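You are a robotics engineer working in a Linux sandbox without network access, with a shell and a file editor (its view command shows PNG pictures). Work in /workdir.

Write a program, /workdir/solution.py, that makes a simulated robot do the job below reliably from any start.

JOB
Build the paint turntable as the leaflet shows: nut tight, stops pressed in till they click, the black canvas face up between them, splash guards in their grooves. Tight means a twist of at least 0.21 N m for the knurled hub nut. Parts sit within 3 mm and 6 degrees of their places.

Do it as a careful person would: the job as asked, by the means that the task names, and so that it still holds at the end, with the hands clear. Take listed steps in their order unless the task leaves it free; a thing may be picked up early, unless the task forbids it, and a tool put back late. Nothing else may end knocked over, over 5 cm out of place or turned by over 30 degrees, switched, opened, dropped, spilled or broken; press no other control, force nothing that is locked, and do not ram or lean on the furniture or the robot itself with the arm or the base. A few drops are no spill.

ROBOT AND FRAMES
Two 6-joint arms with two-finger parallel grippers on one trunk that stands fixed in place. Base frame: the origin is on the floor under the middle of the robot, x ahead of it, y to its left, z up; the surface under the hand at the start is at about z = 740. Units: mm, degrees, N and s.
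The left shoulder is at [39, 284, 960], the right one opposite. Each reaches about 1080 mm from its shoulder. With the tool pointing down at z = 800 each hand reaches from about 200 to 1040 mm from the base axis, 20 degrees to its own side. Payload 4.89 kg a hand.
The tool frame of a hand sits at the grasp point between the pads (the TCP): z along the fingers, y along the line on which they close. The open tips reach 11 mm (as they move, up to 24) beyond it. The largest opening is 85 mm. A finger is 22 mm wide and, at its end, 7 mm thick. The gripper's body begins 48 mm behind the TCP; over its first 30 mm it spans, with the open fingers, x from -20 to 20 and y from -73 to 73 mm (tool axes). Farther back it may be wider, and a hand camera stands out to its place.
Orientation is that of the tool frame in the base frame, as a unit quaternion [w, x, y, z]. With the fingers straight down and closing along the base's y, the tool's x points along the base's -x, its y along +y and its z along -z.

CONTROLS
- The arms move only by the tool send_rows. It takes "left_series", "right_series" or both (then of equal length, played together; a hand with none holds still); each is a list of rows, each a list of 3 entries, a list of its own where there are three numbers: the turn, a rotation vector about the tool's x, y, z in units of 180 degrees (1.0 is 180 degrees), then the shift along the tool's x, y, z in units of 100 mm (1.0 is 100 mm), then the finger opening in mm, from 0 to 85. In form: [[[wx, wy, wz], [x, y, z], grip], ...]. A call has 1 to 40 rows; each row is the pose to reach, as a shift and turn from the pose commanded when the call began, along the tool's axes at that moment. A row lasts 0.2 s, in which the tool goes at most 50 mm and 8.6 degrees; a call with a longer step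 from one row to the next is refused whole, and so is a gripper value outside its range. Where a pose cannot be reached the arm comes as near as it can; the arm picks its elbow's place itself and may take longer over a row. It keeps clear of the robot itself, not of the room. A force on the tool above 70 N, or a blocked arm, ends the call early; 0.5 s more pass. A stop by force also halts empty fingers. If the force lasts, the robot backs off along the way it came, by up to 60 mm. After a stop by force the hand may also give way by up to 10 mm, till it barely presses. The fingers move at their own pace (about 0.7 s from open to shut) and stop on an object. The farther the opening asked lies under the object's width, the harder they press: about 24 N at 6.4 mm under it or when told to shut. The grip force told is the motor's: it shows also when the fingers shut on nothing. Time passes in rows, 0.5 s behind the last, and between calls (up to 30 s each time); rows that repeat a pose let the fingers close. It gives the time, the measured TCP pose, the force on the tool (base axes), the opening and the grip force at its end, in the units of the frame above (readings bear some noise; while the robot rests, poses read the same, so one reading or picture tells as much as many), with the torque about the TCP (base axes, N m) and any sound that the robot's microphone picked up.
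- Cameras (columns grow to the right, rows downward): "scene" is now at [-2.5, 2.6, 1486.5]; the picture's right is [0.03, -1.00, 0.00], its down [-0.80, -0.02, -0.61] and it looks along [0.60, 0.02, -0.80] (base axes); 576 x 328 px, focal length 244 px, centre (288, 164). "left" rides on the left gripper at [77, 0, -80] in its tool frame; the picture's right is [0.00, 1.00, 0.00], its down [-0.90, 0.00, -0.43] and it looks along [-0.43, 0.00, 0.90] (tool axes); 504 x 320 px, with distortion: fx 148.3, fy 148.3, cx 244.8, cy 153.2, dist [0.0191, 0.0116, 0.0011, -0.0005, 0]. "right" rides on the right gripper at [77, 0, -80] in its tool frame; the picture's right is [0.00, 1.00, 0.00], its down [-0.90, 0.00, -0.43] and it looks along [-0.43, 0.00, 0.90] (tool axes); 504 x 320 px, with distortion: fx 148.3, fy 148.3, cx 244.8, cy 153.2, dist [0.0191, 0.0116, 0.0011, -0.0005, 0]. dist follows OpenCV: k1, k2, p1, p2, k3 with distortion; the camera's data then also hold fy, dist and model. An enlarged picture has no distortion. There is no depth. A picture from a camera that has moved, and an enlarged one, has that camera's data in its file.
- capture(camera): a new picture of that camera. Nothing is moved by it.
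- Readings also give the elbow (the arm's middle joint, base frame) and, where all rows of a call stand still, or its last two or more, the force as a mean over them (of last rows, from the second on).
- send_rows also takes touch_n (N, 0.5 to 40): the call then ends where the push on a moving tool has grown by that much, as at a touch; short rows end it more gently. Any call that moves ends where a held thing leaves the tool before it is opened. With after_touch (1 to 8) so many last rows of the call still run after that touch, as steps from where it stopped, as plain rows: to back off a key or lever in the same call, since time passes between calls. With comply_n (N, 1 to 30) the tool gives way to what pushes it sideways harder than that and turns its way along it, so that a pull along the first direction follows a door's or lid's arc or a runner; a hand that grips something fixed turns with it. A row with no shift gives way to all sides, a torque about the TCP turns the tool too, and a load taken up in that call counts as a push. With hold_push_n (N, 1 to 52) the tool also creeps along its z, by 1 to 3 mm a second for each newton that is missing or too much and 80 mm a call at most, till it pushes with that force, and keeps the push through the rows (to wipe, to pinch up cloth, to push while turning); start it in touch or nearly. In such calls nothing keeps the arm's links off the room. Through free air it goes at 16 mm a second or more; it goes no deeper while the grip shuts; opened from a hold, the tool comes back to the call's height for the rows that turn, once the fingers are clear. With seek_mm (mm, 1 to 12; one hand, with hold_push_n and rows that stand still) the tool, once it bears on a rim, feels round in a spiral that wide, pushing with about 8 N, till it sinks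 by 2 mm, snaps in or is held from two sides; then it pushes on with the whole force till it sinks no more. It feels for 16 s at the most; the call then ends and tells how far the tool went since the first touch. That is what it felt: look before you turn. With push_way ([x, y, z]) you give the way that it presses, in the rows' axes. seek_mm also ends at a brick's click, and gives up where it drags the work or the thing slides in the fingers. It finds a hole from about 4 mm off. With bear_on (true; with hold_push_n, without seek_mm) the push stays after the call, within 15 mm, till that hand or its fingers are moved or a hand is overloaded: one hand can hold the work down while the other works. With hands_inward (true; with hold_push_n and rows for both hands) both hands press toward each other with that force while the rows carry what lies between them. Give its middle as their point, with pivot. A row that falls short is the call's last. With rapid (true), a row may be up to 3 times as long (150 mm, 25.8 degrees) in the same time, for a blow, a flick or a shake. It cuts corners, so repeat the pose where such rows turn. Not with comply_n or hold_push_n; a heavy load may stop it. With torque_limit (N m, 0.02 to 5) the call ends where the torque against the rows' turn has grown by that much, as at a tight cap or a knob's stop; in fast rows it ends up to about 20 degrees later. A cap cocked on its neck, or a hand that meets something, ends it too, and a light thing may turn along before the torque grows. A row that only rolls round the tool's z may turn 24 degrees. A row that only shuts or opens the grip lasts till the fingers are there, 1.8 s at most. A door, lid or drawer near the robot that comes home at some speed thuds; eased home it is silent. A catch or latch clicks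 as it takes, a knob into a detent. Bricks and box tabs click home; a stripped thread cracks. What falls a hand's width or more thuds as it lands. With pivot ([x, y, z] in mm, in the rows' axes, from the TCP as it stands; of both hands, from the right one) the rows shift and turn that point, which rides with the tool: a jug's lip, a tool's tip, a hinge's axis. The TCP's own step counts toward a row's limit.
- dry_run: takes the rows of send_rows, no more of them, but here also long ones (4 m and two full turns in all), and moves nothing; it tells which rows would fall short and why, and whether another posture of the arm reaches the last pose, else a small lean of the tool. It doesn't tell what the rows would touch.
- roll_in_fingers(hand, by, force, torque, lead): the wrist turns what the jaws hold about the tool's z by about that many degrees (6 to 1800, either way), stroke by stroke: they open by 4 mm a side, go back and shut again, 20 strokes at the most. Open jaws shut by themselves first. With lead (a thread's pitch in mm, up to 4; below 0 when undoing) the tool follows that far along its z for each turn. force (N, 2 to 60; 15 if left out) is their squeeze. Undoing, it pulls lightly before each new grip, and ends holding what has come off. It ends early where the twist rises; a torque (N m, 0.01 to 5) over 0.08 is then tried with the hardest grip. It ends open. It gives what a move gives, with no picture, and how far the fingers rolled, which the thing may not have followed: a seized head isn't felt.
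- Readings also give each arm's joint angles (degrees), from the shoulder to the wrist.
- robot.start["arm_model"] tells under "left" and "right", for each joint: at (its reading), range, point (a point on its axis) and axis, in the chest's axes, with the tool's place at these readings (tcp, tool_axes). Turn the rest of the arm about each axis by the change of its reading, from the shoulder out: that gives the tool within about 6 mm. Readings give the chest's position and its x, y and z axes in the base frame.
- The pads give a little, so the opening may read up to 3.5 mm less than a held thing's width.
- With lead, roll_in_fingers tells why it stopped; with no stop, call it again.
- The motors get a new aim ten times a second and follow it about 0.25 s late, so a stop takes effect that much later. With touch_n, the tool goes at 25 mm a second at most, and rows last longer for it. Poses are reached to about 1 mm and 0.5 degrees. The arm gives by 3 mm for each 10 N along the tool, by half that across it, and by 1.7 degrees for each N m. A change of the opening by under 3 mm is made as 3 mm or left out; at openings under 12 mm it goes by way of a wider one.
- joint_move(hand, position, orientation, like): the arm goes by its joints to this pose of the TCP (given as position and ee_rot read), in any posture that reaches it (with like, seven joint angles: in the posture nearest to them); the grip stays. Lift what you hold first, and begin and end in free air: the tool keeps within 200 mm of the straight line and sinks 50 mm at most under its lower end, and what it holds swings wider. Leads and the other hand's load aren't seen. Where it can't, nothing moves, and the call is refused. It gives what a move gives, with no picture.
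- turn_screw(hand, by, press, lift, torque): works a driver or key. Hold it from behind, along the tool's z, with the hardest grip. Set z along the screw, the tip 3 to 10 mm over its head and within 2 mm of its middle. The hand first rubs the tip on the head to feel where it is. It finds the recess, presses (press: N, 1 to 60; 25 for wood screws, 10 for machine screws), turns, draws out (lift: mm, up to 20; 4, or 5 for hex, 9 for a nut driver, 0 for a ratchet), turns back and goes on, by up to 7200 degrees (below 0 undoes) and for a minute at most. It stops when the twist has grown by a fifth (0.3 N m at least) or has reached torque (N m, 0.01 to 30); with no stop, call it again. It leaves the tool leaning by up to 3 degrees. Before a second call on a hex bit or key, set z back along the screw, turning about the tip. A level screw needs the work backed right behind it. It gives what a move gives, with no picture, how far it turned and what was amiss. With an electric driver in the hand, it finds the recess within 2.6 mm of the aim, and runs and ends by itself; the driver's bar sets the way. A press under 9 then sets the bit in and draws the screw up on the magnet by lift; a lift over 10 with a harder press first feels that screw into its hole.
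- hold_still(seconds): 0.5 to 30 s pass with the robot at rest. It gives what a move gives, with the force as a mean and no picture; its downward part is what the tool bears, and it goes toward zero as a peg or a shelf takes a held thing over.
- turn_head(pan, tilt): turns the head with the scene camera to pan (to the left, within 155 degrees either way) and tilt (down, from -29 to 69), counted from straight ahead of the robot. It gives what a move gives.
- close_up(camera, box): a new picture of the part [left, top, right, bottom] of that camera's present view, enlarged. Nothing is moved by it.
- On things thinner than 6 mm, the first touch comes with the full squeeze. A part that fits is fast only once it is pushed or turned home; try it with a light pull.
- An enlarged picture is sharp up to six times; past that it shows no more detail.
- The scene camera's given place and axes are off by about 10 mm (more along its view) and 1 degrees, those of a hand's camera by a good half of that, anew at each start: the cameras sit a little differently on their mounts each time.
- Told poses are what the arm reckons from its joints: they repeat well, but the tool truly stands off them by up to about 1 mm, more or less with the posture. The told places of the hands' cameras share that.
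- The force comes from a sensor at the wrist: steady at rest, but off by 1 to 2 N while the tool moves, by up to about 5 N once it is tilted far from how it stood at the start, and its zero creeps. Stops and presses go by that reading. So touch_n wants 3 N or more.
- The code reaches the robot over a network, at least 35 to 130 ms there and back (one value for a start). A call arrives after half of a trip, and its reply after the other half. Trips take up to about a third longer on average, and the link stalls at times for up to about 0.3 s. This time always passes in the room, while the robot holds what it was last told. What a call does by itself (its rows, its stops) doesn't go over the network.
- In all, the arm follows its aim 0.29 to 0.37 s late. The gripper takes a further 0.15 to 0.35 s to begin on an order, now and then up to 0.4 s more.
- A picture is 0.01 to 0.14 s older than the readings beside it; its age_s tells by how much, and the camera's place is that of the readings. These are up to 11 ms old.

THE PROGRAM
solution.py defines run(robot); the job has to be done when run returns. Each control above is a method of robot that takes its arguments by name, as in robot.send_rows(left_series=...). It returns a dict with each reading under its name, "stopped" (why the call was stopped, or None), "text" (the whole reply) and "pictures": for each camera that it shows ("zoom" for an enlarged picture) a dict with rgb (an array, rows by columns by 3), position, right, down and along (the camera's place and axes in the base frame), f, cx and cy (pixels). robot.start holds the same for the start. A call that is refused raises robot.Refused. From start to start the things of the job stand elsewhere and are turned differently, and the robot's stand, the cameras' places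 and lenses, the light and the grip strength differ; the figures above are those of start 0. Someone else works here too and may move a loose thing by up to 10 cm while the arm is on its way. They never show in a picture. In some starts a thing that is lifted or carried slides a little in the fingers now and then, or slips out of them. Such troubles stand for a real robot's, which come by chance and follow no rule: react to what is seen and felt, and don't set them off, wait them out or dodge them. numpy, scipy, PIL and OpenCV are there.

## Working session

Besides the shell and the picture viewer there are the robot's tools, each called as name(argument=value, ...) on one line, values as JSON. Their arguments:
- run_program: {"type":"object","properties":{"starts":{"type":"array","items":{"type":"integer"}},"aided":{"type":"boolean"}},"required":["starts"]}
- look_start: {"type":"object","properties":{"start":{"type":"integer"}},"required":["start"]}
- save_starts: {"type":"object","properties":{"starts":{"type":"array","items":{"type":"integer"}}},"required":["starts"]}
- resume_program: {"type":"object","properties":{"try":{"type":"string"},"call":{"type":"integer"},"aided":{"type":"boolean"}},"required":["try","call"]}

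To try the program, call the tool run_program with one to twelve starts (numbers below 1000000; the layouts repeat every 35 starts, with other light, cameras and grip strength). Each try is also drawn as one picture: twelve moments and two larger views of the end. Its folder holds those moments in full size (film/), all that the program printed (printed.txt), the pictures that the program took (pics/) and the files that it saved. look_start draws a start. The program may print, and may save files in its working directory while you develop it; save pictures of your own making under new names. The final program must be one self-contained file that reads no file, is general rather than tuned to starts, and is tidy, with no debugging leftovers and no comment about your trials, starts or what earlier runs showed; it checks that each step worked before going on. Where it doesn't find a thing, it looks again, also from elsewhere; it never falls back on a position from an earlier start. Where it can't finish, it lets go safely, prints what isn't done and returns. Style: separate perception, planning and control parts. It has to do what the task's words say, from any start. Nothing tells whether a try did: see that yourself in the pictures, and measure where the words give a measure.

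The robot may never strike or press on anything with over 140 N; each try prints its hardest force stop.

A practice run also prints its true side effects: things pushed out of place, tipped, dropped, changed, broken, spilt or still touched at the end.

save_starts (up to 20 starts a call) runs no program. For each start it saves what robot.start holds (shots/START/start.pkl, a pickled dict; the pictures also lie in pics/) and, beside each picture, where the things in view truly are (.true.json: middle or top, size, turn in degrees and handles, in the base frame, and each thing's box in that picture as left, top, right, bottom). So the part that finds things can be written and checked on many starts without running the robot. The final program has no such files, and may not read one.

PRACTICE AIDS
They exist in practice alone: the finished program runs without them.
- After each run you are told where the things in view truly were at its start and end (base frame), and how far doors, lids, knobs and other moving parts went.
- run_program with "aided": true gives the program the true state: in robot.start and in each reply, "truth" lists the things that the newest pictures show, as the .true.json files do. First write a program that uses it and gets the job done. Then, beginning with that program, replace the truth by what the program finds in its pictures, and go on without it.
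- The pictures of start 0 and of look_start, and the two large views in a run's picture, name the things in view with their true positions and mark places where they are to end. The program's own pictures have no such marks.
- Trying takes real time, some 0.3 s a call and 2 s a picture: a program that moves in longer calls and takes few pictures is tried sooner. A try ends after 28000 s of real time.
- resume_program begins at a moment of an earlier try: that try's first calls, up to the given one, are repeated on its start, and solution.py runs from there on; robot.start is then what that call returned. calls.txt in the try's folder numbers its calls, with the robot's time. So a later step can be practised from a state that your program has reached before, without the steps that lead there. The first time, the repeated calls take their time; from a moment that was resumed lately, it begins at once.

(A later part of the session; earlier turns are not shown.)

```bash
cd /workdir && ls && wc -l src/* && cat mk.py && cat lg.sh
```

```text
cal.pkl
dev.py
dev_tail.py
dv.py
e1.py
e2.py
ed.py
exp_lib.py
f1.txt
f2.txt
f3.txt
fake.py
lg.sh
lib0.py
meas.py
mk.py
mk_exp.sh
mont.py
pics
reach_lib.py
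reach_test.py
reach_test2.py
runs
shots
solution.py
src
src_026
src_027
src_028
src_030
src_032
src_033
start0
t1.py
t10.py
t11.py
t12.py
t13.py
t14.py
t15.py
t16.py
t17.py
t18.py
t19.py
t2.py
t20.py
t21.py
t22.py
t23.py
t24.py
t25.py
t26.py
t27.py
t28.py
t29.py
t3.py
t30.py
t31.py
t32.py
t33.py
t34.py
t35.py
t36.py
t37.py
t38.py
t39.py
t4.py
t40.py
t41.py
t42.py
t43.py
t44.py
t45.py
t46.py
t5.py
t6.py
t7.py
t8.py
t9.py
truth_list.py
v
x_drop.py
x_drop2.py
x_exp2.py
x_exp3.py
x_light.py
    16 src/a_head.py
   160 src/b_geom.py
   178 src/c_kit.py
   320 src/d_see.py
   110 src/e_kin.py
   491 src/f_plan.py
   285 src/g_control.py
   357 src/h_look.py
   215 src/i_carry.py
   282 src/j_job.py
  2414 total
"""mk.py [final] | [state.json] [last_step] [extra.py]"""
import sys,os,json
src=''.join(open('src/'+f).read() for f in sorted(os.listdir('src')) if f.endswith('.py'))
a=sys.argv[1:]
if 'final' not in a:
    st=[x for x in a if x.endswith('.json')]; last=[int(x) for x in a if x.isdigit()]; ex=[x for x in a if x.endswith('.py')]
    R=json.load(open(st[0])) if st else None
    src+='\nRESUME = %r\nLAST = %d\n'%(R,last[0] if last else 99)+open('dev_tail.py').read()+''.join(open(x).read() for x in ex)
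    if R: print('resume at call',R['n'],'step',R['step'])
open('solution.py','w').write(src); compile(src,'solution.py','exec')
#!/bin/bash
# lg.sh run [from] [to] : compact log
awk -v a=${2:-0} -v b=${3:-99999} '{n=substr($1,2)+0; if(n>=a && n<=b) print}' runs/$1/log.txt | grep -v "send_rows\|load_at" | sed -e 's/splash guard/guard/; s/merit [0-9.]* //; s/ shown [0-9.]*//; s/  */ /g; s/hold change/hc/; s/truetilt/tt/' | cut -c1-${4:-170}
```

```bash
cd /workdir && cat src/a_head.py src/b_geom.py src/c_kit.py
```

```text
"""Builds the paint turntable of the leaflet with two arms and their hand cameras.

Parts of this file: geometry, perception, planning, control, and the job's steps.
Units are mm, degrees, N and s; places are in the robot's base frame.
"""
import collections
import functools
import itertools
import math

import cv2
import numpy as np
from scipy.optimize import least_squares
from scipy.spatial.distance import cdist
from scipy.spatial.transform import Rotation

# ======================================================================================
# Geometry
# ======================================================================================

EX, EY, EZ = np.eye(3)
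TOOL_DOWN = np.diag([-1.0, 1.0, -1.0])
ASKEW = 2.5  # a thing tilted less than this counts as level


def vec(*values):
    return np.array(values, float)


def unit(v):
    return v / np.linalg.norm(v, axis=-1, keepdims=True)


def rot(rotvec):
    """Rotation matrix of a rotation vector in degrees."""
    return Rotation.from_rotvec(rotvec, degrees=True).as_matrix()


def rotvec_of(R):
    return Rotation.from_matrix(R).as_rotvec(degrees=True)


def heading(yaw):
    return vec(math.cos(math.radians(yaw)), math.sin(math.radians(yaw)), 0.0)


def wrap(angle, period=360.0):
    return (angle + period / 2) % period - period / 2


class Pose:
    """A rigid placement: axes R and origin p."""

    def __init__(self, p=(0.0, 0.0, 0.0), R=None):
        self.p = np.array(p, float)
        self.R = np.eye(3) if R is None else np.array(R, float)

    def __matmul__(self, other):
        return Pose(self.p + self.R @ other.p, self.R @ other.R)

    def __call__(self, points):
        return np.asarray(points, float) @ self.R.T + self.p

    def inv(self):
        return Pose(-self.R.T @ self.p, self.R.T)

    def shifted(self, by):
        return Pose(self.p + by, self.R)

    def raised(self, dz):
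        return self.shifted(dz * EZ)

    def at_height(self, z):
        return self.raised(z - self.p[2])

    def turned(self, rotvec, about=None):
        """Turned by a rotation vector of the outer frame, about a point (its own origin by default)."""
        about = self.p if about is None else about
        Q = rot(rotvec)
        return Pose(about + Q @ (self.p - about), Q @ self.R)

    def toward(self, other, t):
        return Pose(self.p + t * (other.p - self.p), self.R @ rot(t * rotvec_of(self.R.T @ other.R)))

    def gap(self, other):
        """Distance and angle to another pose."""
        return np.linalg.norm(other.p - self.p), np.linalg.norm(rotvec_of(self.R.T @ other.R))

    def levelled(self):
        return upright(*self.p, self.yaw)

    @property
    def yaw(self):
        return bearing_of(self.R[:, 0])

    @property
    def tilt(self):
        return math.degrees(math.acos(np.clip(self.R[2, 2], -1, 1)))


def upright(x, y, z, yaw=0.0):
    return Pose((x, y, z), rot(yaw * EZ))


def tool_down(p, yaw=0.0, lean=0.0):
    """A tool pointing down, its camera on the side opposite to heading(yaw), its tip leant toward that heading."""
    return Pose(p, rot(yaw * EZ) @ rot(-lean * EY) @ TOOL_DOWN)


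def tool_level(p, yaw, pitch, camera_side):
    """A tool pointing along heading(yaw) and pitched down, its fingers one over the other."""
    z, y = heading(yaw), camera_side * EZ
    return Pose(p, rot(pitch * np.cross(EZ, z)) @ np.c_[np.cross(y, z), y, z])


def bearing_of(v):
    return math.degrees(math.atan2(v[1], v[0]))


def flat(v):
    return v * vec(1, 1, 0)


class Solid:
    """A box with half sizes along the axes of a pose or, if round, the cylinder about its z axis that fits in it."""

    def __init__(self, pose, half, is_round=False):
        self.pose, self.half, self.is_round = pose, np.array(half, float), is_round

    def placed(self, pose):
        return Solid(pose @ self.pose, self.half, self.is_round)

    def grown(self, by):
        return Solid(self.pose, self.half + by, self.is_round)

    def hides(self, eye, points, slack=0.15):
        """Which of the points lie behind this solid, as seen from the eye."""
        o, d = (eye - self.pose.p) @ self.pose.R, (points - eye) @ self.pose.R
        d, half = np.where(np.abs(d) < 1e-9, 1e-9, d), self.half - slack
        near, far = (-half - o) / d, (half - o) / d
        enter, leave = np.minimum(near, far).max(axis=1), np.maximum(near, far).min(axis=1)
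        if self.is_round:
            a, b = (d[:, :2] ** 2).sum(axis=1), d[:, :2] @ o[:2]
            root = np.sqrt(np.maximum(b * b - a * (o[:2] @ o[:2] - half[0] ** 2), 0))
            enter, leave = np.maximum(enter, (-b - root) / a), np.minimum(leave, (-b + root) / a)
        return np.maximum(enter, 0) < np.minimum(leave, 1)


class Solids:
    """Many solids, stacked for measuring distances."""

    def __init__(self, solids):
        self.p, self.R = np.array([s.pose.p for s in solids]), np.array([s.pose.R for s in solids])
        self.half, self.is_round = np.array([s.half for s in solids]), np.array([s.is_round for s in solids])

    def distances(self, points):
        """The distance of each point from each solid, below 0 inside it; a row for each solid."""
        q = np.abs((points - self.p[:, None]) @ self.R)
        q[self.is_round, :, 0] = np.hypot(q[self.is_round, :, 0], q[self.is_round, :, 1])
        q[self.is_round, :, 1] = 0
        d = q - self.half[:, None]
        return np.sqrt((np.maximum(d, 0) ** 2).sum(axis=-1)) + np.minimum(d.max(axis=-1), 0)


def block(low, high):
    return Solid(Pose(np.add(low, high) / 2), np.abs(np.subtract(high, low)) / 2)


def slab(half_x, half_y, low, high, x=0.0, y=0.0):
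    return block((x - half_x, y - half_y, low), (x + half_x, y + half_y, high))


def drum(radius, low, high):
    return Solid(Pose((0, 0, (low + high) / 2)), (radius, radius, (high - low) / 2), True)


# ======================================================================================
# The kit: each shape has its origin in the middle of its foot
# ======================================================================================

TABLE_Z = 740.0
PLATE_TOP, SPINDLE_TOP, POST_TOP, GROOVE = 17.0, 47.0, 87.0, 122.5
HUB_DECK, STUD_TOP, BAR_HEIGHT, STOP_CIRCLE, NUT_PITCH = 24.0, 57.0, 14.0, 82.0, 1.5
QUARTERS = (0.0, 90.0, 180.0, 270.0)


def ring(radius, z, x=0.0, y=0.0):
    """Edge samples, as rows of place and direction, round a level circle."""
    t = np.linspace(0, 2 * math.pi, int(12 + 3 * radius), endpoint=False)
    return np.c_[x + radius * np.cos(t), y + radius * np.sin(t), np.full(len(t), z), -np.sin(t), np.cos(t), 0 * t]


def line(start, end, spacing):
    start, way = np.array(start, float), np.subtract(end, start)
    count = max(2, round(np.linalg.norm(way) / spacing))
    t = (np.arange(count) + 1.0) / (count + 1)
    return np.c_[start + t[:, None] * way, np.tile(unit(way), (count, 1))]


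def outline(corners, z, spacing):
    return np.vstack([line((*a, z), (*b, z), spacing) for a, b in zip(corners, [*corners[1:], corners[0]])])


def rectangle(half_x, half_y, x=0.0, y=0.0):
    return [(x + half_x, y + half_y), (x - half_x, y + half_y), (x - half_x, y - half_y), (x + half_x, y - half_y)]


def prism(corners, low, high, spacing):
    uprights = [line((*c, low), (*c, high), spacing) for c in corners]
    return np.vstack([outline(corners, low, spacing), outline(corners, high, spacing), *uprights])


def placed_edges(edges, pose):
    return np.c_[pose(edges[:, :3]), edges[:, 3:] @ pose.R.T]


def four_times(edges):
    return np.vstack([placed_edges(edges, upright(0, 0, 0, yaw)) for yaw in QUARTERS])


class Shape:
    """What a kind of thing looks like and what room it takes.

    face is the solid whose top shows its colour, period the turn after which it looks the same (0 if round),
    barrels are upright round walls (radius, low, high) whose outline depends on where they are seen from,
    and rests are the tilts at which it may come to lie when it falls.
    """

    def __init__(self, name, colour, period, solids, edges, barrels=(), face=None, rests=()):
        self.name, self.colour, self.period, self.rests = name, colour, period, rests
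        self.solids, self.edges, self.barrels = solids, np.vstack(edges), barrels
        self.height, self.middle = self.edges[:, 2].max(), solids[0].pose.p
        self.radius = np.hypot(self.edges[:, 0], self.edges[:, 1]).max()
        self._describe_face(face or solids[0])

    def _describe_face(self, face):
        """Places to sample when searching: the face's core, spots all over it, its rim from inside and outside."""
        half, circle = face.half, np.array([heading(30.0 * k) for k in range(12)])
        self.detail = min(half[:2].max() / 14, half[:2].min(), max(3.5, half[:2].min() / 22))
        self.apart = np.clip(1.2 * half, 8, 140) * (1.6 if self.period == 180 else 1.0)
        self.core = face.pose(0.72 * half[:2].min() * circle[::2] + half[2] * EZ)
        if face.is_round:
            spots, rim, outward = np.vstack([0.6 * circle, 0.82 * circle]), circle, circle
        else:
            spots = np.array([(x, y, 0) for x in np.linspace(-0.92, 0.92, 12) for y in (-0.7, 0, 0.7)])
            outward = np.repeat(circle[::3], 2, axis=0)
            rim = outward + np.cross(EZ, outward) * np.tile([[0.4], [-0.4]], (4, 1))
        self.spots = face.pose((spots + EZ) * half)
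        self.inside = face.pose((rim + EZ) * half - outward * np.minimum(3.0, 0.6 * half))
        self.outside = face.pose((rim + EZ) * half + outward * 3.5)
        points, normal = self.edges[:, :3], face.pose.R[:, 2]
        hidden = np.any([s.hides(face.pose(1e4 * EZ), points + 0.3 * normal) for s in self.solids], axis=0)
        on_top = ((points - face.pose.p) @ normal > half[2] - 0.8) & (np.abs(self.edges[:, 3:] @ normal) < 0.5)
        self.crest = self.edges[on_top & ~hidden]
        self.outline = (self.crest if self.radius > 50 else self.edges)[::2, :3]

    def laid(self, R, spot):
        """The pose with these axes in which the shape's middle lies over a spot and its lowest edge as high as that."""
        return Pose(spot - flat(R @ self.middle) - (self.edges[:, :3] @ R[2]).min() * EZ, R)

    def edges_from(self, eye):
        """All edge samples, with the outlines of round walls for an eye in the shape's frame."""
        found, bearing = [self.edges], bearing_of(eye)
        for radius, low, high in self.barrels:
            if math.hypot(eye[0], eye[1]) > 1.5 * radius:
                spread = math.degrees(math.acos(radius / math.hypot(eye[0], eye[1])))
                for foot in (radius * heading(bearing + spread), radius * heading(bearing - spread)):
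                    found.append(line(foot + low * EZ, foot + high * EZ, 2.0))
        return np.vstack(found)


def _base():
    half = [(110.6, 110.6), (119.25, 110.6), (119.25, 117.6), (125.75, 117.6), (125.75, 110.6), (134.2, 110.6)]
    top = half + [(134.2, 134.2)] + [c[::-1] for c in half[:0:-1]]
    post = [outline(top, POST_TOP, 3.0)]
    post += [line((*c, PLATE_TOP), (*c, POST_TOP), 9.0) for c in rectangle(11.85, 11.85, GROOVE, GROOVE)]
    post += [line((134, -110, PLATE_TOP), (134, 110, PLATE_TOP), 6.0)]
    solids = [slab(134, 134, 0, PLATE_TOP), drum(5, PLATE_TOP, SPINDLE_TOP - 3),
              drum(3.2, PLATE_TOP, SPINDLE_TOP)]
    solids += [slab(11.8, 11.8, PLATE_TOP, POST_TOP, x, y) for x, y in rectangle(GROOVE, GROOVE)]
    return Shape("base", "wood", 90, solids, [four_times(np.vstack(post)), ring(3.2, SPINDLE_TOP)],
                 [(5, PLATE_TOP + 14, SPINDLE_TOP - 4)])


def _hub():
    lug = [(13.2, 13.2), (23.5, 13.2), (19.0, 19.0), (13.2, 23.5)]
    lugs = four_times(np.vstack([outline(lug, 30, 1.5), line((13.2, 13.2, 24), (23.5, 13.2, 24), 2.0),
                                 line((13.2, 13.2, 24), (13.2, 23.5, 24), 2.0)]))
    solids = [drum(27.8, 0, HUB_DECK - 0.4), drum(5, HUB_DECK, STUD_TOP - 4),
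              drum(3, HUB_DECK, STUD_TOP)]
    solids += [slab(3.5, 3.5, HUB_DECK, 30, x, y) for x, y in rectangle(16.7, 16.7)]
    return Shape("hub", "purple", 90, solids, [ring(28, 0.3), ring(27.9, HUB_DECK - 0.4), lugs, ring(3.0, STUD_TOP)],
                 [(28, 1, HUB_DECK - 1), (5, 32, STUD_TOP - 5)], rests=(25, 90, 130))


def _bar(colour, notch_up):
    flat, notched = (0.0, BAR_HEIGHT) if notch_up else (BAR_HEIGHT, 0.0)
    middle = BAR_HEIGHT / 2
    edges = [outline(rectangle(100, 12), flat, 4.0), outline(rectangle(12.5, 12), middle, 3.0),
             ring(5.8, flat), ring(5.8, middle)]
    solids = [slab(12.5, 12, flat, middle)]
    for side in (1, -1):
        edges += [outline(rectangle(43.75, 12, side * 56.25), notched, 4.0)]
        edges += [ring(3.6, z, side * STOP_CIRCLE) for z in (0.0, BAR_HEIGHT)]
        edges += [line((side * 100, y, 0), (side * 100, y, BAR_HEIGHT), 3.0) for y in (12, -12)]
        solids += [slab(43.75, 12, 0, BAR_HEIGHT, side * 56.25)]
    return Shape(colour + " cross arm", colour, 180, solids, edges, face=slab(100, 12, 0, BAR_HEIGHT))


def _disc(name, colour, radius, bore, height):
    """Its rims are bevelled."""
    edges = [ring(radius - 0.3, height - 0.1), ring(bore, height), ring(radius - 0.2, 0.1)]
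    return Shape(name, colour, 0, [drum(radius - 0.3, 0, height - 0.1)], edges,
                 [(radius - 0.1, 1, height - 1)] if height > 5 else [], rests=(25, 55, 90))


def _leaflet():
    """The board leans back from its foot, which runs along x; it faces +y."""
    board = Pose((0, 0, 3), rot(-60.5 * EX)) @ Pose((0, -151.5, 0))
    edges = placed_edges(outline(rectangle(211.7, 151.5), 0, 10.0), board)
    return Shape("leaflet", "paper", 360, [slab(211.7, 151.5, -3, 0).placed(board)], [edges])


def _board(name, colour, period, half_x, half_y, height, spacing):
    return Shape(name, colour, period, [slab(half_x, half_y, 0, height)],
                 [prism(rectangle(half_x, half_y), 0, height, spacing)])


BASE, HUB, LEAFLET = _base(), _hub(), _leaflet()
BARS = ORANGE_BAR, GREEN_BAR = _bar("orange", True), _bar("green", False)
WASHER = _disc("washer", "steel", 17.0, 5.85, 2.0)
BEARING = _disc("thrust bearing", "steel", 20.0, 5.9, 11.0)
NUT = _disc("hub nut", "black", 15.75, 5.25, 14.0)
DISCS = WASHER, BEARING, NUT
STOP = Shape("stop", "red", 0, [drum(12.8, 0, 9.3), drum(5, 9, 21), drum(3, 9, 24), drum(3.5, -10, 0)],
             [ring(12.8, 0), ring(12.85, 9.3), ring(3, 24)], [(13, 1, 8.5), (5, 12, 20)], rests=(46, 90, 125))
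CANVAS = _board("canvas", "black", 90, 75, 75, 18, 5.0)
GUARD = _board("splash guard", "white", 180, 117, 2.5, 95, 5.0)
GUARD.edges = np.vstack([GUARD.edges] + [line((x, -2.5, 95), (x, 2.5, 95), 0.6) for x in (117, -117)])


class Thing:
    """A thing of some shape where it is believed to be, and the thing that it is mounted on."""

    def __init__(self, shape, pose):
        self.shape, self.pose, self.parent = shape, pose, None

    def solids(self):
        return [s.placed(self.pose) for s in self.shape.solids]

    def rides_on(self, other):
        return self is other or (self.parent is not None and self.parent.rides_on(other))
```

```bash
cd /workdir && cat src/d_see.py src/e_kin.py
```

```text
# ======================================================================================
# Perception: finding the kit's shapes in pictures
# ======================================================================================

FREE = 50.0
RESTING = vec(FREE, FREE, 0.05, 0.1, 0.1, FREE)
UNSURE = vec(FREE, FREE, 6.0, 1.0, 1.0, FREE)
FALLEN = vec(20.0, 20.0, 20.0, 10.0, 10.0, FREE)
SIZE_DOUBT = 0.7  # per cent

# hue and its tolerance, range of saturation, range of brightness against that of the picture
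COLOURS = {
    "wood": (36, 16, (0.16, 0.58), (0.5, 9)), "orange": (27, 14, (0.47, 9), (0.5, 9)),
    "green": (148, 22, (0.36, 9), (0.25, 9)), "purple": (268, 22, (0.32, 9), (0.25, 9)),
    "red": (358, 14, (0.52, 9), (0.35, 9)), "black": (0, 360, (-9, 0.45), (-9, 0.62)),
    "steel": (0, 360, (-9, 0.22), (0.45, 9)), "white": (0, 360, (-9, 0.2), (1.0, 9)),
    "paper": (0, 360, (-9, 0.3), (0.7, 9))}


def nudged(pose, x, axes=np.eye(3)):
    """A pose shifted by x[:3] and turned by x[3:], both along the given axes."""
    return pose.turned(axes @ x[3:]).shifted(axes @ x[:3])


def sample(image, pixels):
    pixels = np.asarray(pixels, np.float32)
    blocks = [cv2.remap(image, block, None, cv2.INTER_LINEAR, borderMode=cv2.BORDER_REPLICATE)
              for block in np.array_split(pixels, 1 + len(pixels) // 30000)]
    return np.concatenate(blocks)


def within(value, limits, softness):
    return np.clip(0.5 + np.minimum(value - limits[0], limits[1] - value) / softness, 0, 1)


def unhidden(eye, points, solids):
    """Which of the points none of the solids hides from the eye."""
    seen = np.ones(len(points), bool)
    if len(points) and len(solids):
        middle = points.mean(axis=0)
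        spread, way = np.linalg.norm(points - middle, axis=1).max(), middle - eye
        centres = np.array([s.pose.p for s in solids]) - eye
        off_line = centres - np.clip(centres @ way / (way @ way), 0, 1)[:, None] * way
        for k in np.flatnonzero(np.linalg.norm(off_line, axis=1) - spread
                                < np.linalg.norm([s.half for s in solids], axis=1)):
            seen &= ~solids[k].hides(eye, points)
    return seen


class View:
    """An undistorted picture, its camera, and the robot's own solids that may hide things in it."""

    def __init__(self, picture, correction=Pose(), blockers=(), brightness=None):
        axes = np.c_[picture["right"], picture["down"], picture["along"]]
        self.told = Pose(picture["position"], Rotation.from_matrix(axes).as_matrix())
        self.camera, self.blockers = self.told @ correction, list(blockers)
        self.f, self.centre = picture["f"], vec(picture["cx"], picture["cy"]) - 0.5
        self.rgb = cv2.GaussianBlur(np.asarray(picture["rgb"], np.float32) / 255, (0, 0), 0.8)
        self.lab = cv2.cvtColor(self.rgb, cv2.COLOR_RGB2Lab)
        self.hsv = cv2.cvtColor(self.rgb, cv2.COLOR_RGB2HSV)
        self.size = vec(*self.lab.shape[1::-1])
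        self.faint = 0.35 + 1.6 * np.median(np.linalg.norm(np.gradient(self.lab, axis=0), axis=-1))
        self.brightness = brightness or float(np.percentile(self.hsv[..., 2], 60))

    def project(self, points, camera=None):
        camera = camera or self.camera
        q = (points - camera.p) @ camera.R
        return self.centre + self.f * q[..., :2] / np.maximum(q[..., 2:], 1e-3)

    def covers(self, pixels, border=2.0):
        return np.all((pixels >= border) & (pixels <= self.size - 1 - border), axis=-1)

    def shows(self, points, solids=()):
        """Which of the points lie in the picture and behind nothing."""
        seen = self.covers(self.project(points))
        seen[seen] = unhidden(self.camera.p, points[seen], [*self.blockers, *solids])
        return seen

    def pixel_size(self, point):
        return max((point - self.camera.p) @ self.camera.R[:, 2], 40.0) / self.f

    def tint(self, colour):
        """How much each pixel looks like a colour, from 0 to 1."""
        hue, tolerance, saturation, brightness = COLOURS[colour]
        return (within(wrap(self.hsv[..., 0] - hue), (-tolerance, tolerance), 8)
                * within(self.hsv[..., 1], saturation, 0.12)
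                * within(self.hsv[..., 2] / self.brightness, brightness, 0.25)).astype(np.float32)

    def disregard(self, points):
        """Paints over what some points span, so that it has none of the kit's colours."""
        hull = cv2.convexHull(self.project(points).round().astype(np.int32))
        cv2.fillConvexPoly(self.hsv, hull, (200, 1, 1))
        cv2.polylines(self.hsv, [hull], True, (200, 1, 1), 1 + int(4 / self.pixel_size(points[0])))

    def edge_field(self, blur):
        """The direction across the edge at each pixel as a doubled angle, weighted by how plain the edge is."""
        dy, dx = np.gradient(cv2.GaussianBlur(self.lab, (0, 0), blur), axis=(0, 1))
        xx, yy, xy = (dx * dx).sum(axis=-1), (dy * dy).sum(axis=-1), (dx * dy).sum(axis=-1)
        slope = np.sqrt(xx + yy) + 1e-6
        return (np.dstack([xx - yy, 2 * xy]) / (slope * (slope + 3.0 / math.hypot(1, blur)))[..., None]).astype("f4")

    def edge_offsets(self, pixels, normals, width):
        """For each sample, the offset along its normal to the likeliest edge nearby, and how plain that edge is."""
        steps = np.arange(-math.ceil(2.5 * width) - 2, math.ceil(2.5 * width) + 2.1, 0.5)
        across = pixels[:, None] + steps[:, None] * normals[:, None]
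        along = normals[:, None, ::-1] * vec(1, -1)
        profile = sum(sample(self.lab, across + t * along) for t in (-1.2, 0.0, 1.2)) / 3
        slope = np.linalg.norm(profile[:, 2:] - profile[:, :-2], axis=-1)
        before, here, after, steps = slope[:, :-2], slope[:, 1:-1], slope[:, 2:], steps[2:-2]
        merit = ((here >= before) & (here > after)) * np.sqrt(here) * np.exp(-0.5 * (steps / (1.3 * width)) ** 2)
        merit *= here ** 2 / (here ** 2 + self.faint ** 2)
        pick = np.arange(len(pixels)), merit.argmax(axis=1)
        a, b, c = before[pick], here[pick], after[pick]
        offsets = steps[pick[1]] + np.clip(0.25 * (a - c) / np.minimum(a - 2 * b + c, -1e-6), -0.5, 0.5)
        return offsets, (merit[pick] > 0) * b ** 4 / (b ** 4 + self.faint ** 4)


class Match:
    """The visible edges of a shape at a pose, paired with the edges in a view."""

    def __init__(self, view, shape, pose, others, width):
        edges = shape.edges_from(pose.inv()(view.camera.p))
        edges = edges[unhidden(pose.inv()(view.camera.p), edges[:, :3], shape.solids)]
        seen = view.shows(pose(edges[:, :3]), others)
        edges, self.shown = edges[seen], seen.mean()
        pixels = view.project(pose(edges[:, :3]))
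        ways = view.project(pose(edges[:, :3] + 0.1 * edges[:, 3:])) - pixels
        plain = np.linalg.norm(ways, axis=1) > 0.02 / view.pixel_size(pose.p)
        self.view, self.points, self.count = view, edges[plain, :3], int(plain.sum())
        self.normals = unit(ways[plain])[:, ::-1] * vec(-1, 1)
        self.offsets, self.weights = np.zeros(0), np.zeros(0)
        if self.count:
            self.offsets, self.weights = view.edge_offsets(pixels[plain], self.normals, width)
        self.targets = (pixels[plain] * self.normals).sum(axis=1) + self.offsets
        self.tolerance = max(0.9, 0.42 / view.pixel_size(pose.p))

    def errors(self, pose, camera=None):
        return (self.view.project(pose(self.points), camera) * self.normals).sum(axis=1) - self.targets

    def agreement(self, errors):
        """How many samples have an edge right where they should."""
        return float((self.weights / (1 + (errors / self.tolerance) ** 4)).sum())


class Fit:
    """A pose with the share of its visible edges that the view bears out, and of its face that has its colour.

    Both are judged where the shape appears to be, which may be a little nearer or farther than it is.
    """

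    def __init__(self, view, shape, pose, others, apparent):
        self.pose, self.match = pose, Match(view, shape, apparent, others, 1.5)
        self.count, self.shown = self.match.count, self.match.shown
        self.support = self.match.agreement(self.match.offsets) / max(self.count, 20)
        spots = apparent(shape.spots)
        seen = view.shows(spots, [*(s.placed(apparent) for s in shape.solids), *others])
        self.colour = sample(view.tint(shape.colour), view.project(spots)[None])[0, seen].mean() if seen.any() else 0.6
        self.merit = self.support * min(1.0, 0.3 + self.colour)


def refine(view, shape, guess, spread=RESTING, others=(), capture=2.5, axes=np.eye(3), second=None):
    """Fits the shape's edges to those in one view or two; spread is the doubt of the guess along and about the axes.

    A seventh unknown slides the shape along the line of sight, as blur and glare change how large it looks.
    Of two views, the one that bears the pose out less gives the fit.
    """
    if not shape.period:
        spread = np.where(np.abs(np.r_[0, 0, 0, guess.R[:, 2] @ axes]) > 0.9, 0.01, spread)
    points, sight_lines = guess(shape.edges[::3, :3]), {}
    for v in filter(None, (view, second)):
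        seen = v.shows(points, others)
        sight_lines[v] = points[seen if seen.any() else ...].mean(axis=0) - v.camera.p
    x, spread = np.zeros(7), np.r_[spread, SIZE_DOUBT]

    def apparent(v, x):
        return nudged(guess, x[:6], axes).shifted(x[6] / 100 * sight_lines[v])

    def equations(v, share):
        pose = apparent(v, x)
        pixel = v.pixel_size(pose.p)
        width = min(max(share * capture / pixel, 0.4 / pixel, 1.2), 14.0)
        match = Match(v, shape, pose, others, width)
        error = match.errors(pose)
        J = np.array([match.errors(apparent(v, x + 0.01 * e)) - error for e in np.eye(7)]).T / 0.01
        weight = match.weights * min(1.0, 30 / max(match.count, 1)) / (0.3 * width) ** 2
        return J, error, weight, np.full(match.count, 0.6 * max(width, 1 / pixel))

    for share in (1.0, 0.7, 0.45, 0.3, 0.15, 0.0, 0.0):
        J, error, weight, scale = map(np.concatenate, zip(*(equations(v, share) for v in sight_lines)))
        step = np.zeros(7)
        for _ in range(4):
            w = weight / (1 + ((error + J @ step) / scale) ** 2) ** 2
            step = -np.linalg.solve(J.T @ (w[:, None] * J) + np.diag(spread ** -2), J.T @ (w * error) + x / spread ** 2)
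        x += step
    fits = (Fit(v, shape, nudged(guess, x[:6], axes), others, apparent(v, x)) for v in sight_lines)
    return min(fits, key=lambda fit: fit.merit)


def slid_fit(view, thing, tool, spread, turns, capture, others=()):
    """The best fit of a held thing that may have slid along the pads and turned between them."""
    guesses = (thing.pose.turned(turn * tool.R[:, 1], tool(10 * EZ)).shifted(tool.R @ vec(x, 0, z))
               for turn in turns for x in (0, 3, -3) for z in (0, 3, 7))
    return max((refine(view, thing.shape, guess, spread, others, capture, tool.R) for guess in guesses),
               key=lambda fit: fit.support)


def thinned(rows, count):
    return rows[np.unique(np.linspace(0, len(rows) - 1, count).astype(int))]


def rough_poses(view, shape, guess, reach, turn, count, others, aside=math.inf):
    """The likeliest poses as high as the guess and within reach and turn of it, by colour and edge directions."""
    pixel = view.pixel_size(guess.p)
    step = max(1.3 * pixel, shape.detail)
    ticks = step * np.arange(-(reach // step), reach // step + 1)
    places = np.stack(np.meshgrid(ticks, ticks, 0), axis=-1).reshape(-1, 3)
    places = guess.levelled()(places[(np.linalg.norm(places, axis=1) <= reach) & (np.abs(places[:, 1]) < aside)])
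    spin = min(turn, shape.period / 2)
    turns = np.linspace(-spin, spin, 1 + 2 * math.ceil(math.radians(spin) * shape.radius / step))
    axes = np.array([rot(t * EZ) @ guess.R for t in turns])
    tint = view.tint(shape.colour)

    def colour_at(points):
        pixels = view.project(points)
        return np.where(view.covers(pixels), sample(tint, pixels), 0.3).mean(axis=1)

    core = colour_at(places[:, None] + shape.core @ guess.R.T)
    if reach > 2 * shape.apart[:2].min():
        core *= view.shows(places + guess.R @ shape.core.mean(axis=0), others)
    places = places[np.argsort(-core)[:max(int((core > 0.33).sum()), 50)][:max(300000 // len(axes), 2000)]]
    colour = np.concatenate([colour_at(places[:, None] + thinned(shape.spots, 14) @ R.T) for R in axes])
    best = np.argsort(-colour)[:40000]
    places, axes, colour = places[best % len(places)], axes[best // len(places)], colour[best]
    crest = thinned(shape.crest, 48)
    points = places[:, None] + crest[:, :3] @ axes.transpose(0, 2, 1)
    pixels = view.project(points)
    way = unit(view.project(points + 0.1 * crest[:, 3:] @ axes.transpose(0, 2, 1)) - pixels + 1e-9)
    field = sample(view.edge_field(max(0.5, 0.45 * step / pixel)), pixels) * view.covers(pixels)[..., None]
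    edges = field[..., 0] * (way[..., 1] ** 2 - way[..., 0] ** 2) - field[..., 1] * 2 * way[..., 0] * way[..., 1]
    inside, outside = (colour_at(places[:, None] + rim @ axes.transpose(0, 2, 1))
                       for rim in (shape.inside, shape.outside))
    score, found = edges.mean(axis=1) + 0.25 * colour + 0.3 * (inside - outside), []
    while len(found) < count and score.max() > 0.2:
        k = score.argmax()
        found.append(Pose(places[k], axes[k]))
        score[np.linalg.norm((places - places[k]) @ axes[k] / shape.apart, axis=1) < 1] = 0
    return found


def search(view, shape, guess, reach, turn=180.0, count=3, spread=RESTING, others=()):
    """Fits of a shape that stands as high as the guess and within reach of it, the best first."""
    capture = 1.3 * max(shape.detail, 1.3 * view.pixel_size(guess.p))
    fits = []
    for pose in rough_poses(view, shape, guess, reach, turn, count, others):
        tries = [refine(view, shape, pose, spread, others, capture)]
        if 0.25 < tries[0].merit < 0.8 and shape.period and shape.height < 30:
            way = pose.p - view.camera.p
            parallax = flat(way) * shape.height / max(-way[2], 50)
            tries += [refine(view, shape, tries[0].pose.shifted(k * parallax), spread, others) for k in (0.5, 1.0)]
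        if shape.period == 180 and tries[0].merit > 0.3:
            tries += [refine(view, shape, slid, spread, others, capture)
                      for slid in rough_poses(view, shape, tries[0].pose, min(reach, 120), 0, 1, (), 5.0)]
        fits.append(max(tries, key=lambda fit: fit.merit))
    return sorted(fits, key=lambda fit: -fit.merit)


def patches(view, shape, centre, reach, count, others):
    """Places as high as centre and within reach of it that show a patch of the shape's colour and size."""
    ticks = np.arange(-reach, reach, shape.radius / 6)
    grid = centre + np.stack(np.meshgrid(ticks, ticks, 0), axis=-1)[:, :, 0]
    tint = sample(view.tint(shape.colour), view.project(grid))
    tint[tint > 0] *= view.shows(grid[tint > 0], others)
    score = cv2.GaussianBlur(tint, (0, 0), 3.5) - cv2.GaussianBlur(tint, (0, 0), 9)
    peaks = (score == cv2.dilate(score, np.ones((11, 11)))) & (score > 0.15)
    return grid[peaks][np.argsort(-score[peaks])[:count]]


def fallen_fits(view, shape, spot, reach, others):
    """Fits of a shape that leans or lies on its side, on a floor as high as a spot and within reach of that."""
    def refined(pose, capture):
        return refine(view, shape, pose, FALLEN, others, capture, pose.R)

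    fits = search(view, shape, upright(*spot), reach, spread=FALLEN, others=others)
    spins = np.arange(0, shape.period or 1, 30)
    for middle in patches(view, shape, spot + shape.radius * EZ, reach, 2, others) if shape.rests else ():
        turns = [rot(yaw * EZ) @ rot(tilt * EY) @ rot(spin * EZ)
                 for tilt in shape.rests for yaw in range(0, 360, 30) for spin in spins]
        tries = [refined(Pose(middle - R @ shape.middle, R), 0.35 * shape.radius) for R in turns]
        fits += sorted(tries, key=lambda fit: -fit.support)[:3]
    return [max(fit, refined(fit.pose, 2.5), key=lambda f: f.merit) for fit in fits if fit.merit > 0.35]


def mount_error(matches, pose):
    """From one camera's matches of a resting thing: the error of its mount, the thing's pose, the worst agreement."""
    spread = vec(FREE, FREE, 0.15, 0.1, 0.1, FREE, 5.0, 5.0, 12.0, 0.6, 0.6, 0.6)

    def errors(x):
        return [m.errors(nudged(pose, x[:6]), m.view.told @ nudged(Pose(), x[6:])) for m in matches]

    def residuals(x):
        weighted = [e * np.sqrt(m.weights * min(1.0, 30 / max(m.count, 1)) / (1 + (m.offsets / m.tolerance) ** 4))
                    / (0.4 * m.tolerance) for m, e in zip(matches, errors(x))]
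        return np.concatenate([*weighted, x / spread])

    x = least_squares(residuals, np.zeros(12), x_scale=spread).x
    worst = min(m.agreement(e / 2) / max(m.agreement(m.offsets), 1.0) for m, e in zip(matches, errors(x)))
    return nudged(Pose(), x[6:]), nudged(pose, x[:6]), worst


def gripper_blockers(opening):
    """Solids in the tool frame that hide things from the hand's own camera."""
    tip, half = tip_reach(opening), opening / 2
    solids = [block((-22, -40, -100), (22, 40, -52))]
    for side in (1, -1):
        solids += [block((-11.8, side * (half - 0.6), tip - 40), (11.8, side * (half + 8.5), tip + 0.8)),
                   block((-9, side * half, tip - 45), (9, side * (half + 16), tip - 6)),
                   block((-21, side * min(half, 15), -95), (21, side * 80, tip - 34))]
    return solids


# ======================================================================================
# Planning: the arms' kinematics and clearances
# ======================================================================================

SHOULDER = vec(60.0, 420.0, 960.0)
UPPER_ARM, FOREARM, WRIST_LINK, HAND_LENGTH = 425.0, 392.0, 100.0, 242.0
UPPER_ARM_OFFSET, FOREARM_OFFSET, HAND_OFFSET = 138.0, 7.0, 134.0
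JOINT_LOW = vec(-165, -90, 9, -62, -165, -171)
JOINT_HIGH = vec(165, 108, 160, 268, 165, 171)
MIRROR = {"left": vec(1, 1, 1), "right": vec(1, -1, 1)}


def tip_reach(opening):
    """How far the fingertips reach beyond the TCP."""
    return math.sqrt(57.15 ** 2 - (opening / 2 - 4.9) ** 2) - 32.0


def _arm_plane(swivel):
    """Returns the normal of the arm's plane and a function from an angle off the vertical to a direction in it."""
    out = heading(-swivel)
    return np.cross(EZ, out), lambda t: math.sin(math.radians(t)) * out + math.cos(math.radians(t)) * EZ


def _wrist_axes(q):
    normal, way = _arm_plane(q[0])
    slope = q[1] + q[2] - q[3] + 90
    z = math.sin(math.radians(q[4])) * way(slope + 90) - math.cos(math.radians(q[4])) * normal
    return way(slope), z


def solve_joints(side, tool, flipped=False, near_roll=0.0):
    """The six joint angles for a tool pose, or None; flipped picks the wrist that lies over a level tool."""
    m = MIRROR[side]
    p, R = tool.p * m, tool.R * np.outer(m, m)
    wrist = p - HAND_LENGTH * R[:, 2] - SHOULDER
    span = math.hypot(wrist[0], wrist[1])
    if span < HAND_OFFSET + 40:
        return None
    swivel = -math.degrees(math.atan2(wrist[1], wrist[0]) + math.asin(HAND_OFFSET / span))
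    normal, way = _arm_plane(swivel)
    sign = -1 if flipped else 1
    bend = sign * math.degrees(math.acos(np.clip(-R[:, 2] @ normal, -1, 1)))
    slope = math.degrees(math.atan2(sign * R[:, 2] @ way(90), sign * R[2, 2])) - 90
    end = wrist - WRIST_LINK * way(slope)
    r, h = end @ way(90), end[2]
    cosine = (r * r + h * h - UPPER_ARM ** 2 - FOREARM ** 2) / (2 * UPPER_ARM * FOREARM)
    if abs(cosine) > 1:
        return None
    elbow = math.acos(cosine)
    lift = math.atan2(r, h) - math.atan2(FOREARM * math.sin(elbow), UPPER_ARM + FOREARM * math.cos(elbow))
    lift, elbow = math.degrees(lift), math.degrees(elbow)
    pitch = wrap(lift + elbow + 90 - slope - 103) + 103
    x0 = -way(slope)
    roll = -math.degrees(math.atan2(R[:, 0] @ np.cross(R[:, 2], x0), R[:, 0] @ x0))
    return vec(swivel, lift, elbow, pitch, bend, near_roll + wrap(roll - near_roll))


def tool_pose(side, q):
    """The tool pose at these joint angles."""
    normal, way = _arm_plane(q[0])
    a, z = _wrist_axes(q)
    p = (SHOULDER - HAND_OFFSET * normal + UPPER_ARM * way(q[1]) + FOREARM * way(q[1] + q[2])
         + WRIST_LINK * a + HAND_LENGTH * z)
    m = MIRROR[side]
    return Pose(p * m, np.c_[-a, np.cross(a, z), z] @ rot(-q[5] * EZ) * np.outer(m, m))


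def joints_allowed(q):
    return q is not None and bool(np.all(q >= JOINT_LOW) and np.all(q <= JOINT_HIGH)) and q[4] > 7


def _chain(start, end, count, radius):
    return np.c_[np.linspace(start, end, count), np.full(count, radius)]


def link_balls(side, q):
    """Balls (x, y, z, radius) that cover the arm from the shoulder to the gripper's body."""
    normal, way = _arm_plane(q[0])
    a, z = _wrist_axes(q)
    upper = SHOULDER - UPPER_ARM_OFFSET * normal
    elbow = SHOULDER - FOREARM_OFFSET * normal + UPPER_ARM * way(q[1])
    w1 = elbow + FOREARM * way(q[1] + q[2])
    w2 = w1 - (HAND_OFFSET - FOREARM_OFFSET) * normal
    w3 = w2 + WRIST_LINK * a
    balls = np.vstack([
        _chain(upper, upper + UPPER_ARM * way(q[1]), 9, 60.0), _chain(elbow, w1, 15, 42.0),
        _chain(w1 + 22 * normal, w2, 7, 42.0), _chain(w2 - 22 * a, w3, 6, 42.0),
        _chain(w3 - 32 * z, w3 + 112 * z, 9, 40.0)])
    balls[:, :3] *= MIRROR[side]
    return balls


@functools.lru_cache(maxsize=None)
def gripper_balls(opening):
    """Balls in the tool frame that cover the fingers, their links and the camera."""
    tip, half = tip_reach(opening), opening / 2
    knuckle = vec(0, 54 + 0.14 * opening, -72 - 0.09 * opening)
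    parts = [_chain((x, half + 3.5, tip - 3.5), (x, half + 3.5, tip - 36), 6, 3.5) for x in (-7.5, 0, 7.5)]
    parts += [_chain((0, half + 7, tip - 13), (0, half + 8, tip - 40), 4, 6.5),
              _chain((0, half + 21, tip - 54), knuckle, 5, 13.0), _chain(knuckle, (0, 30, -88), 3, 12.0),
              _chain((0, 12, -70), (0, 24, -88), 2, 21.0)]
    finger = np.vstack(parts)
    extras = np.vstack([_chain((82, 0, -93), (45, 0, -114), 3, 19.0), _chain((-45, 0, -90), (-45, 0, -106), 2, 17.0)])
    return np.vstack([finger, finger * vec(1, -1, 1, 1), extras])


def placed_balls(balls, pose):
    return np.c_[pose(balls[:, :3]), balls[:, 3]]
```

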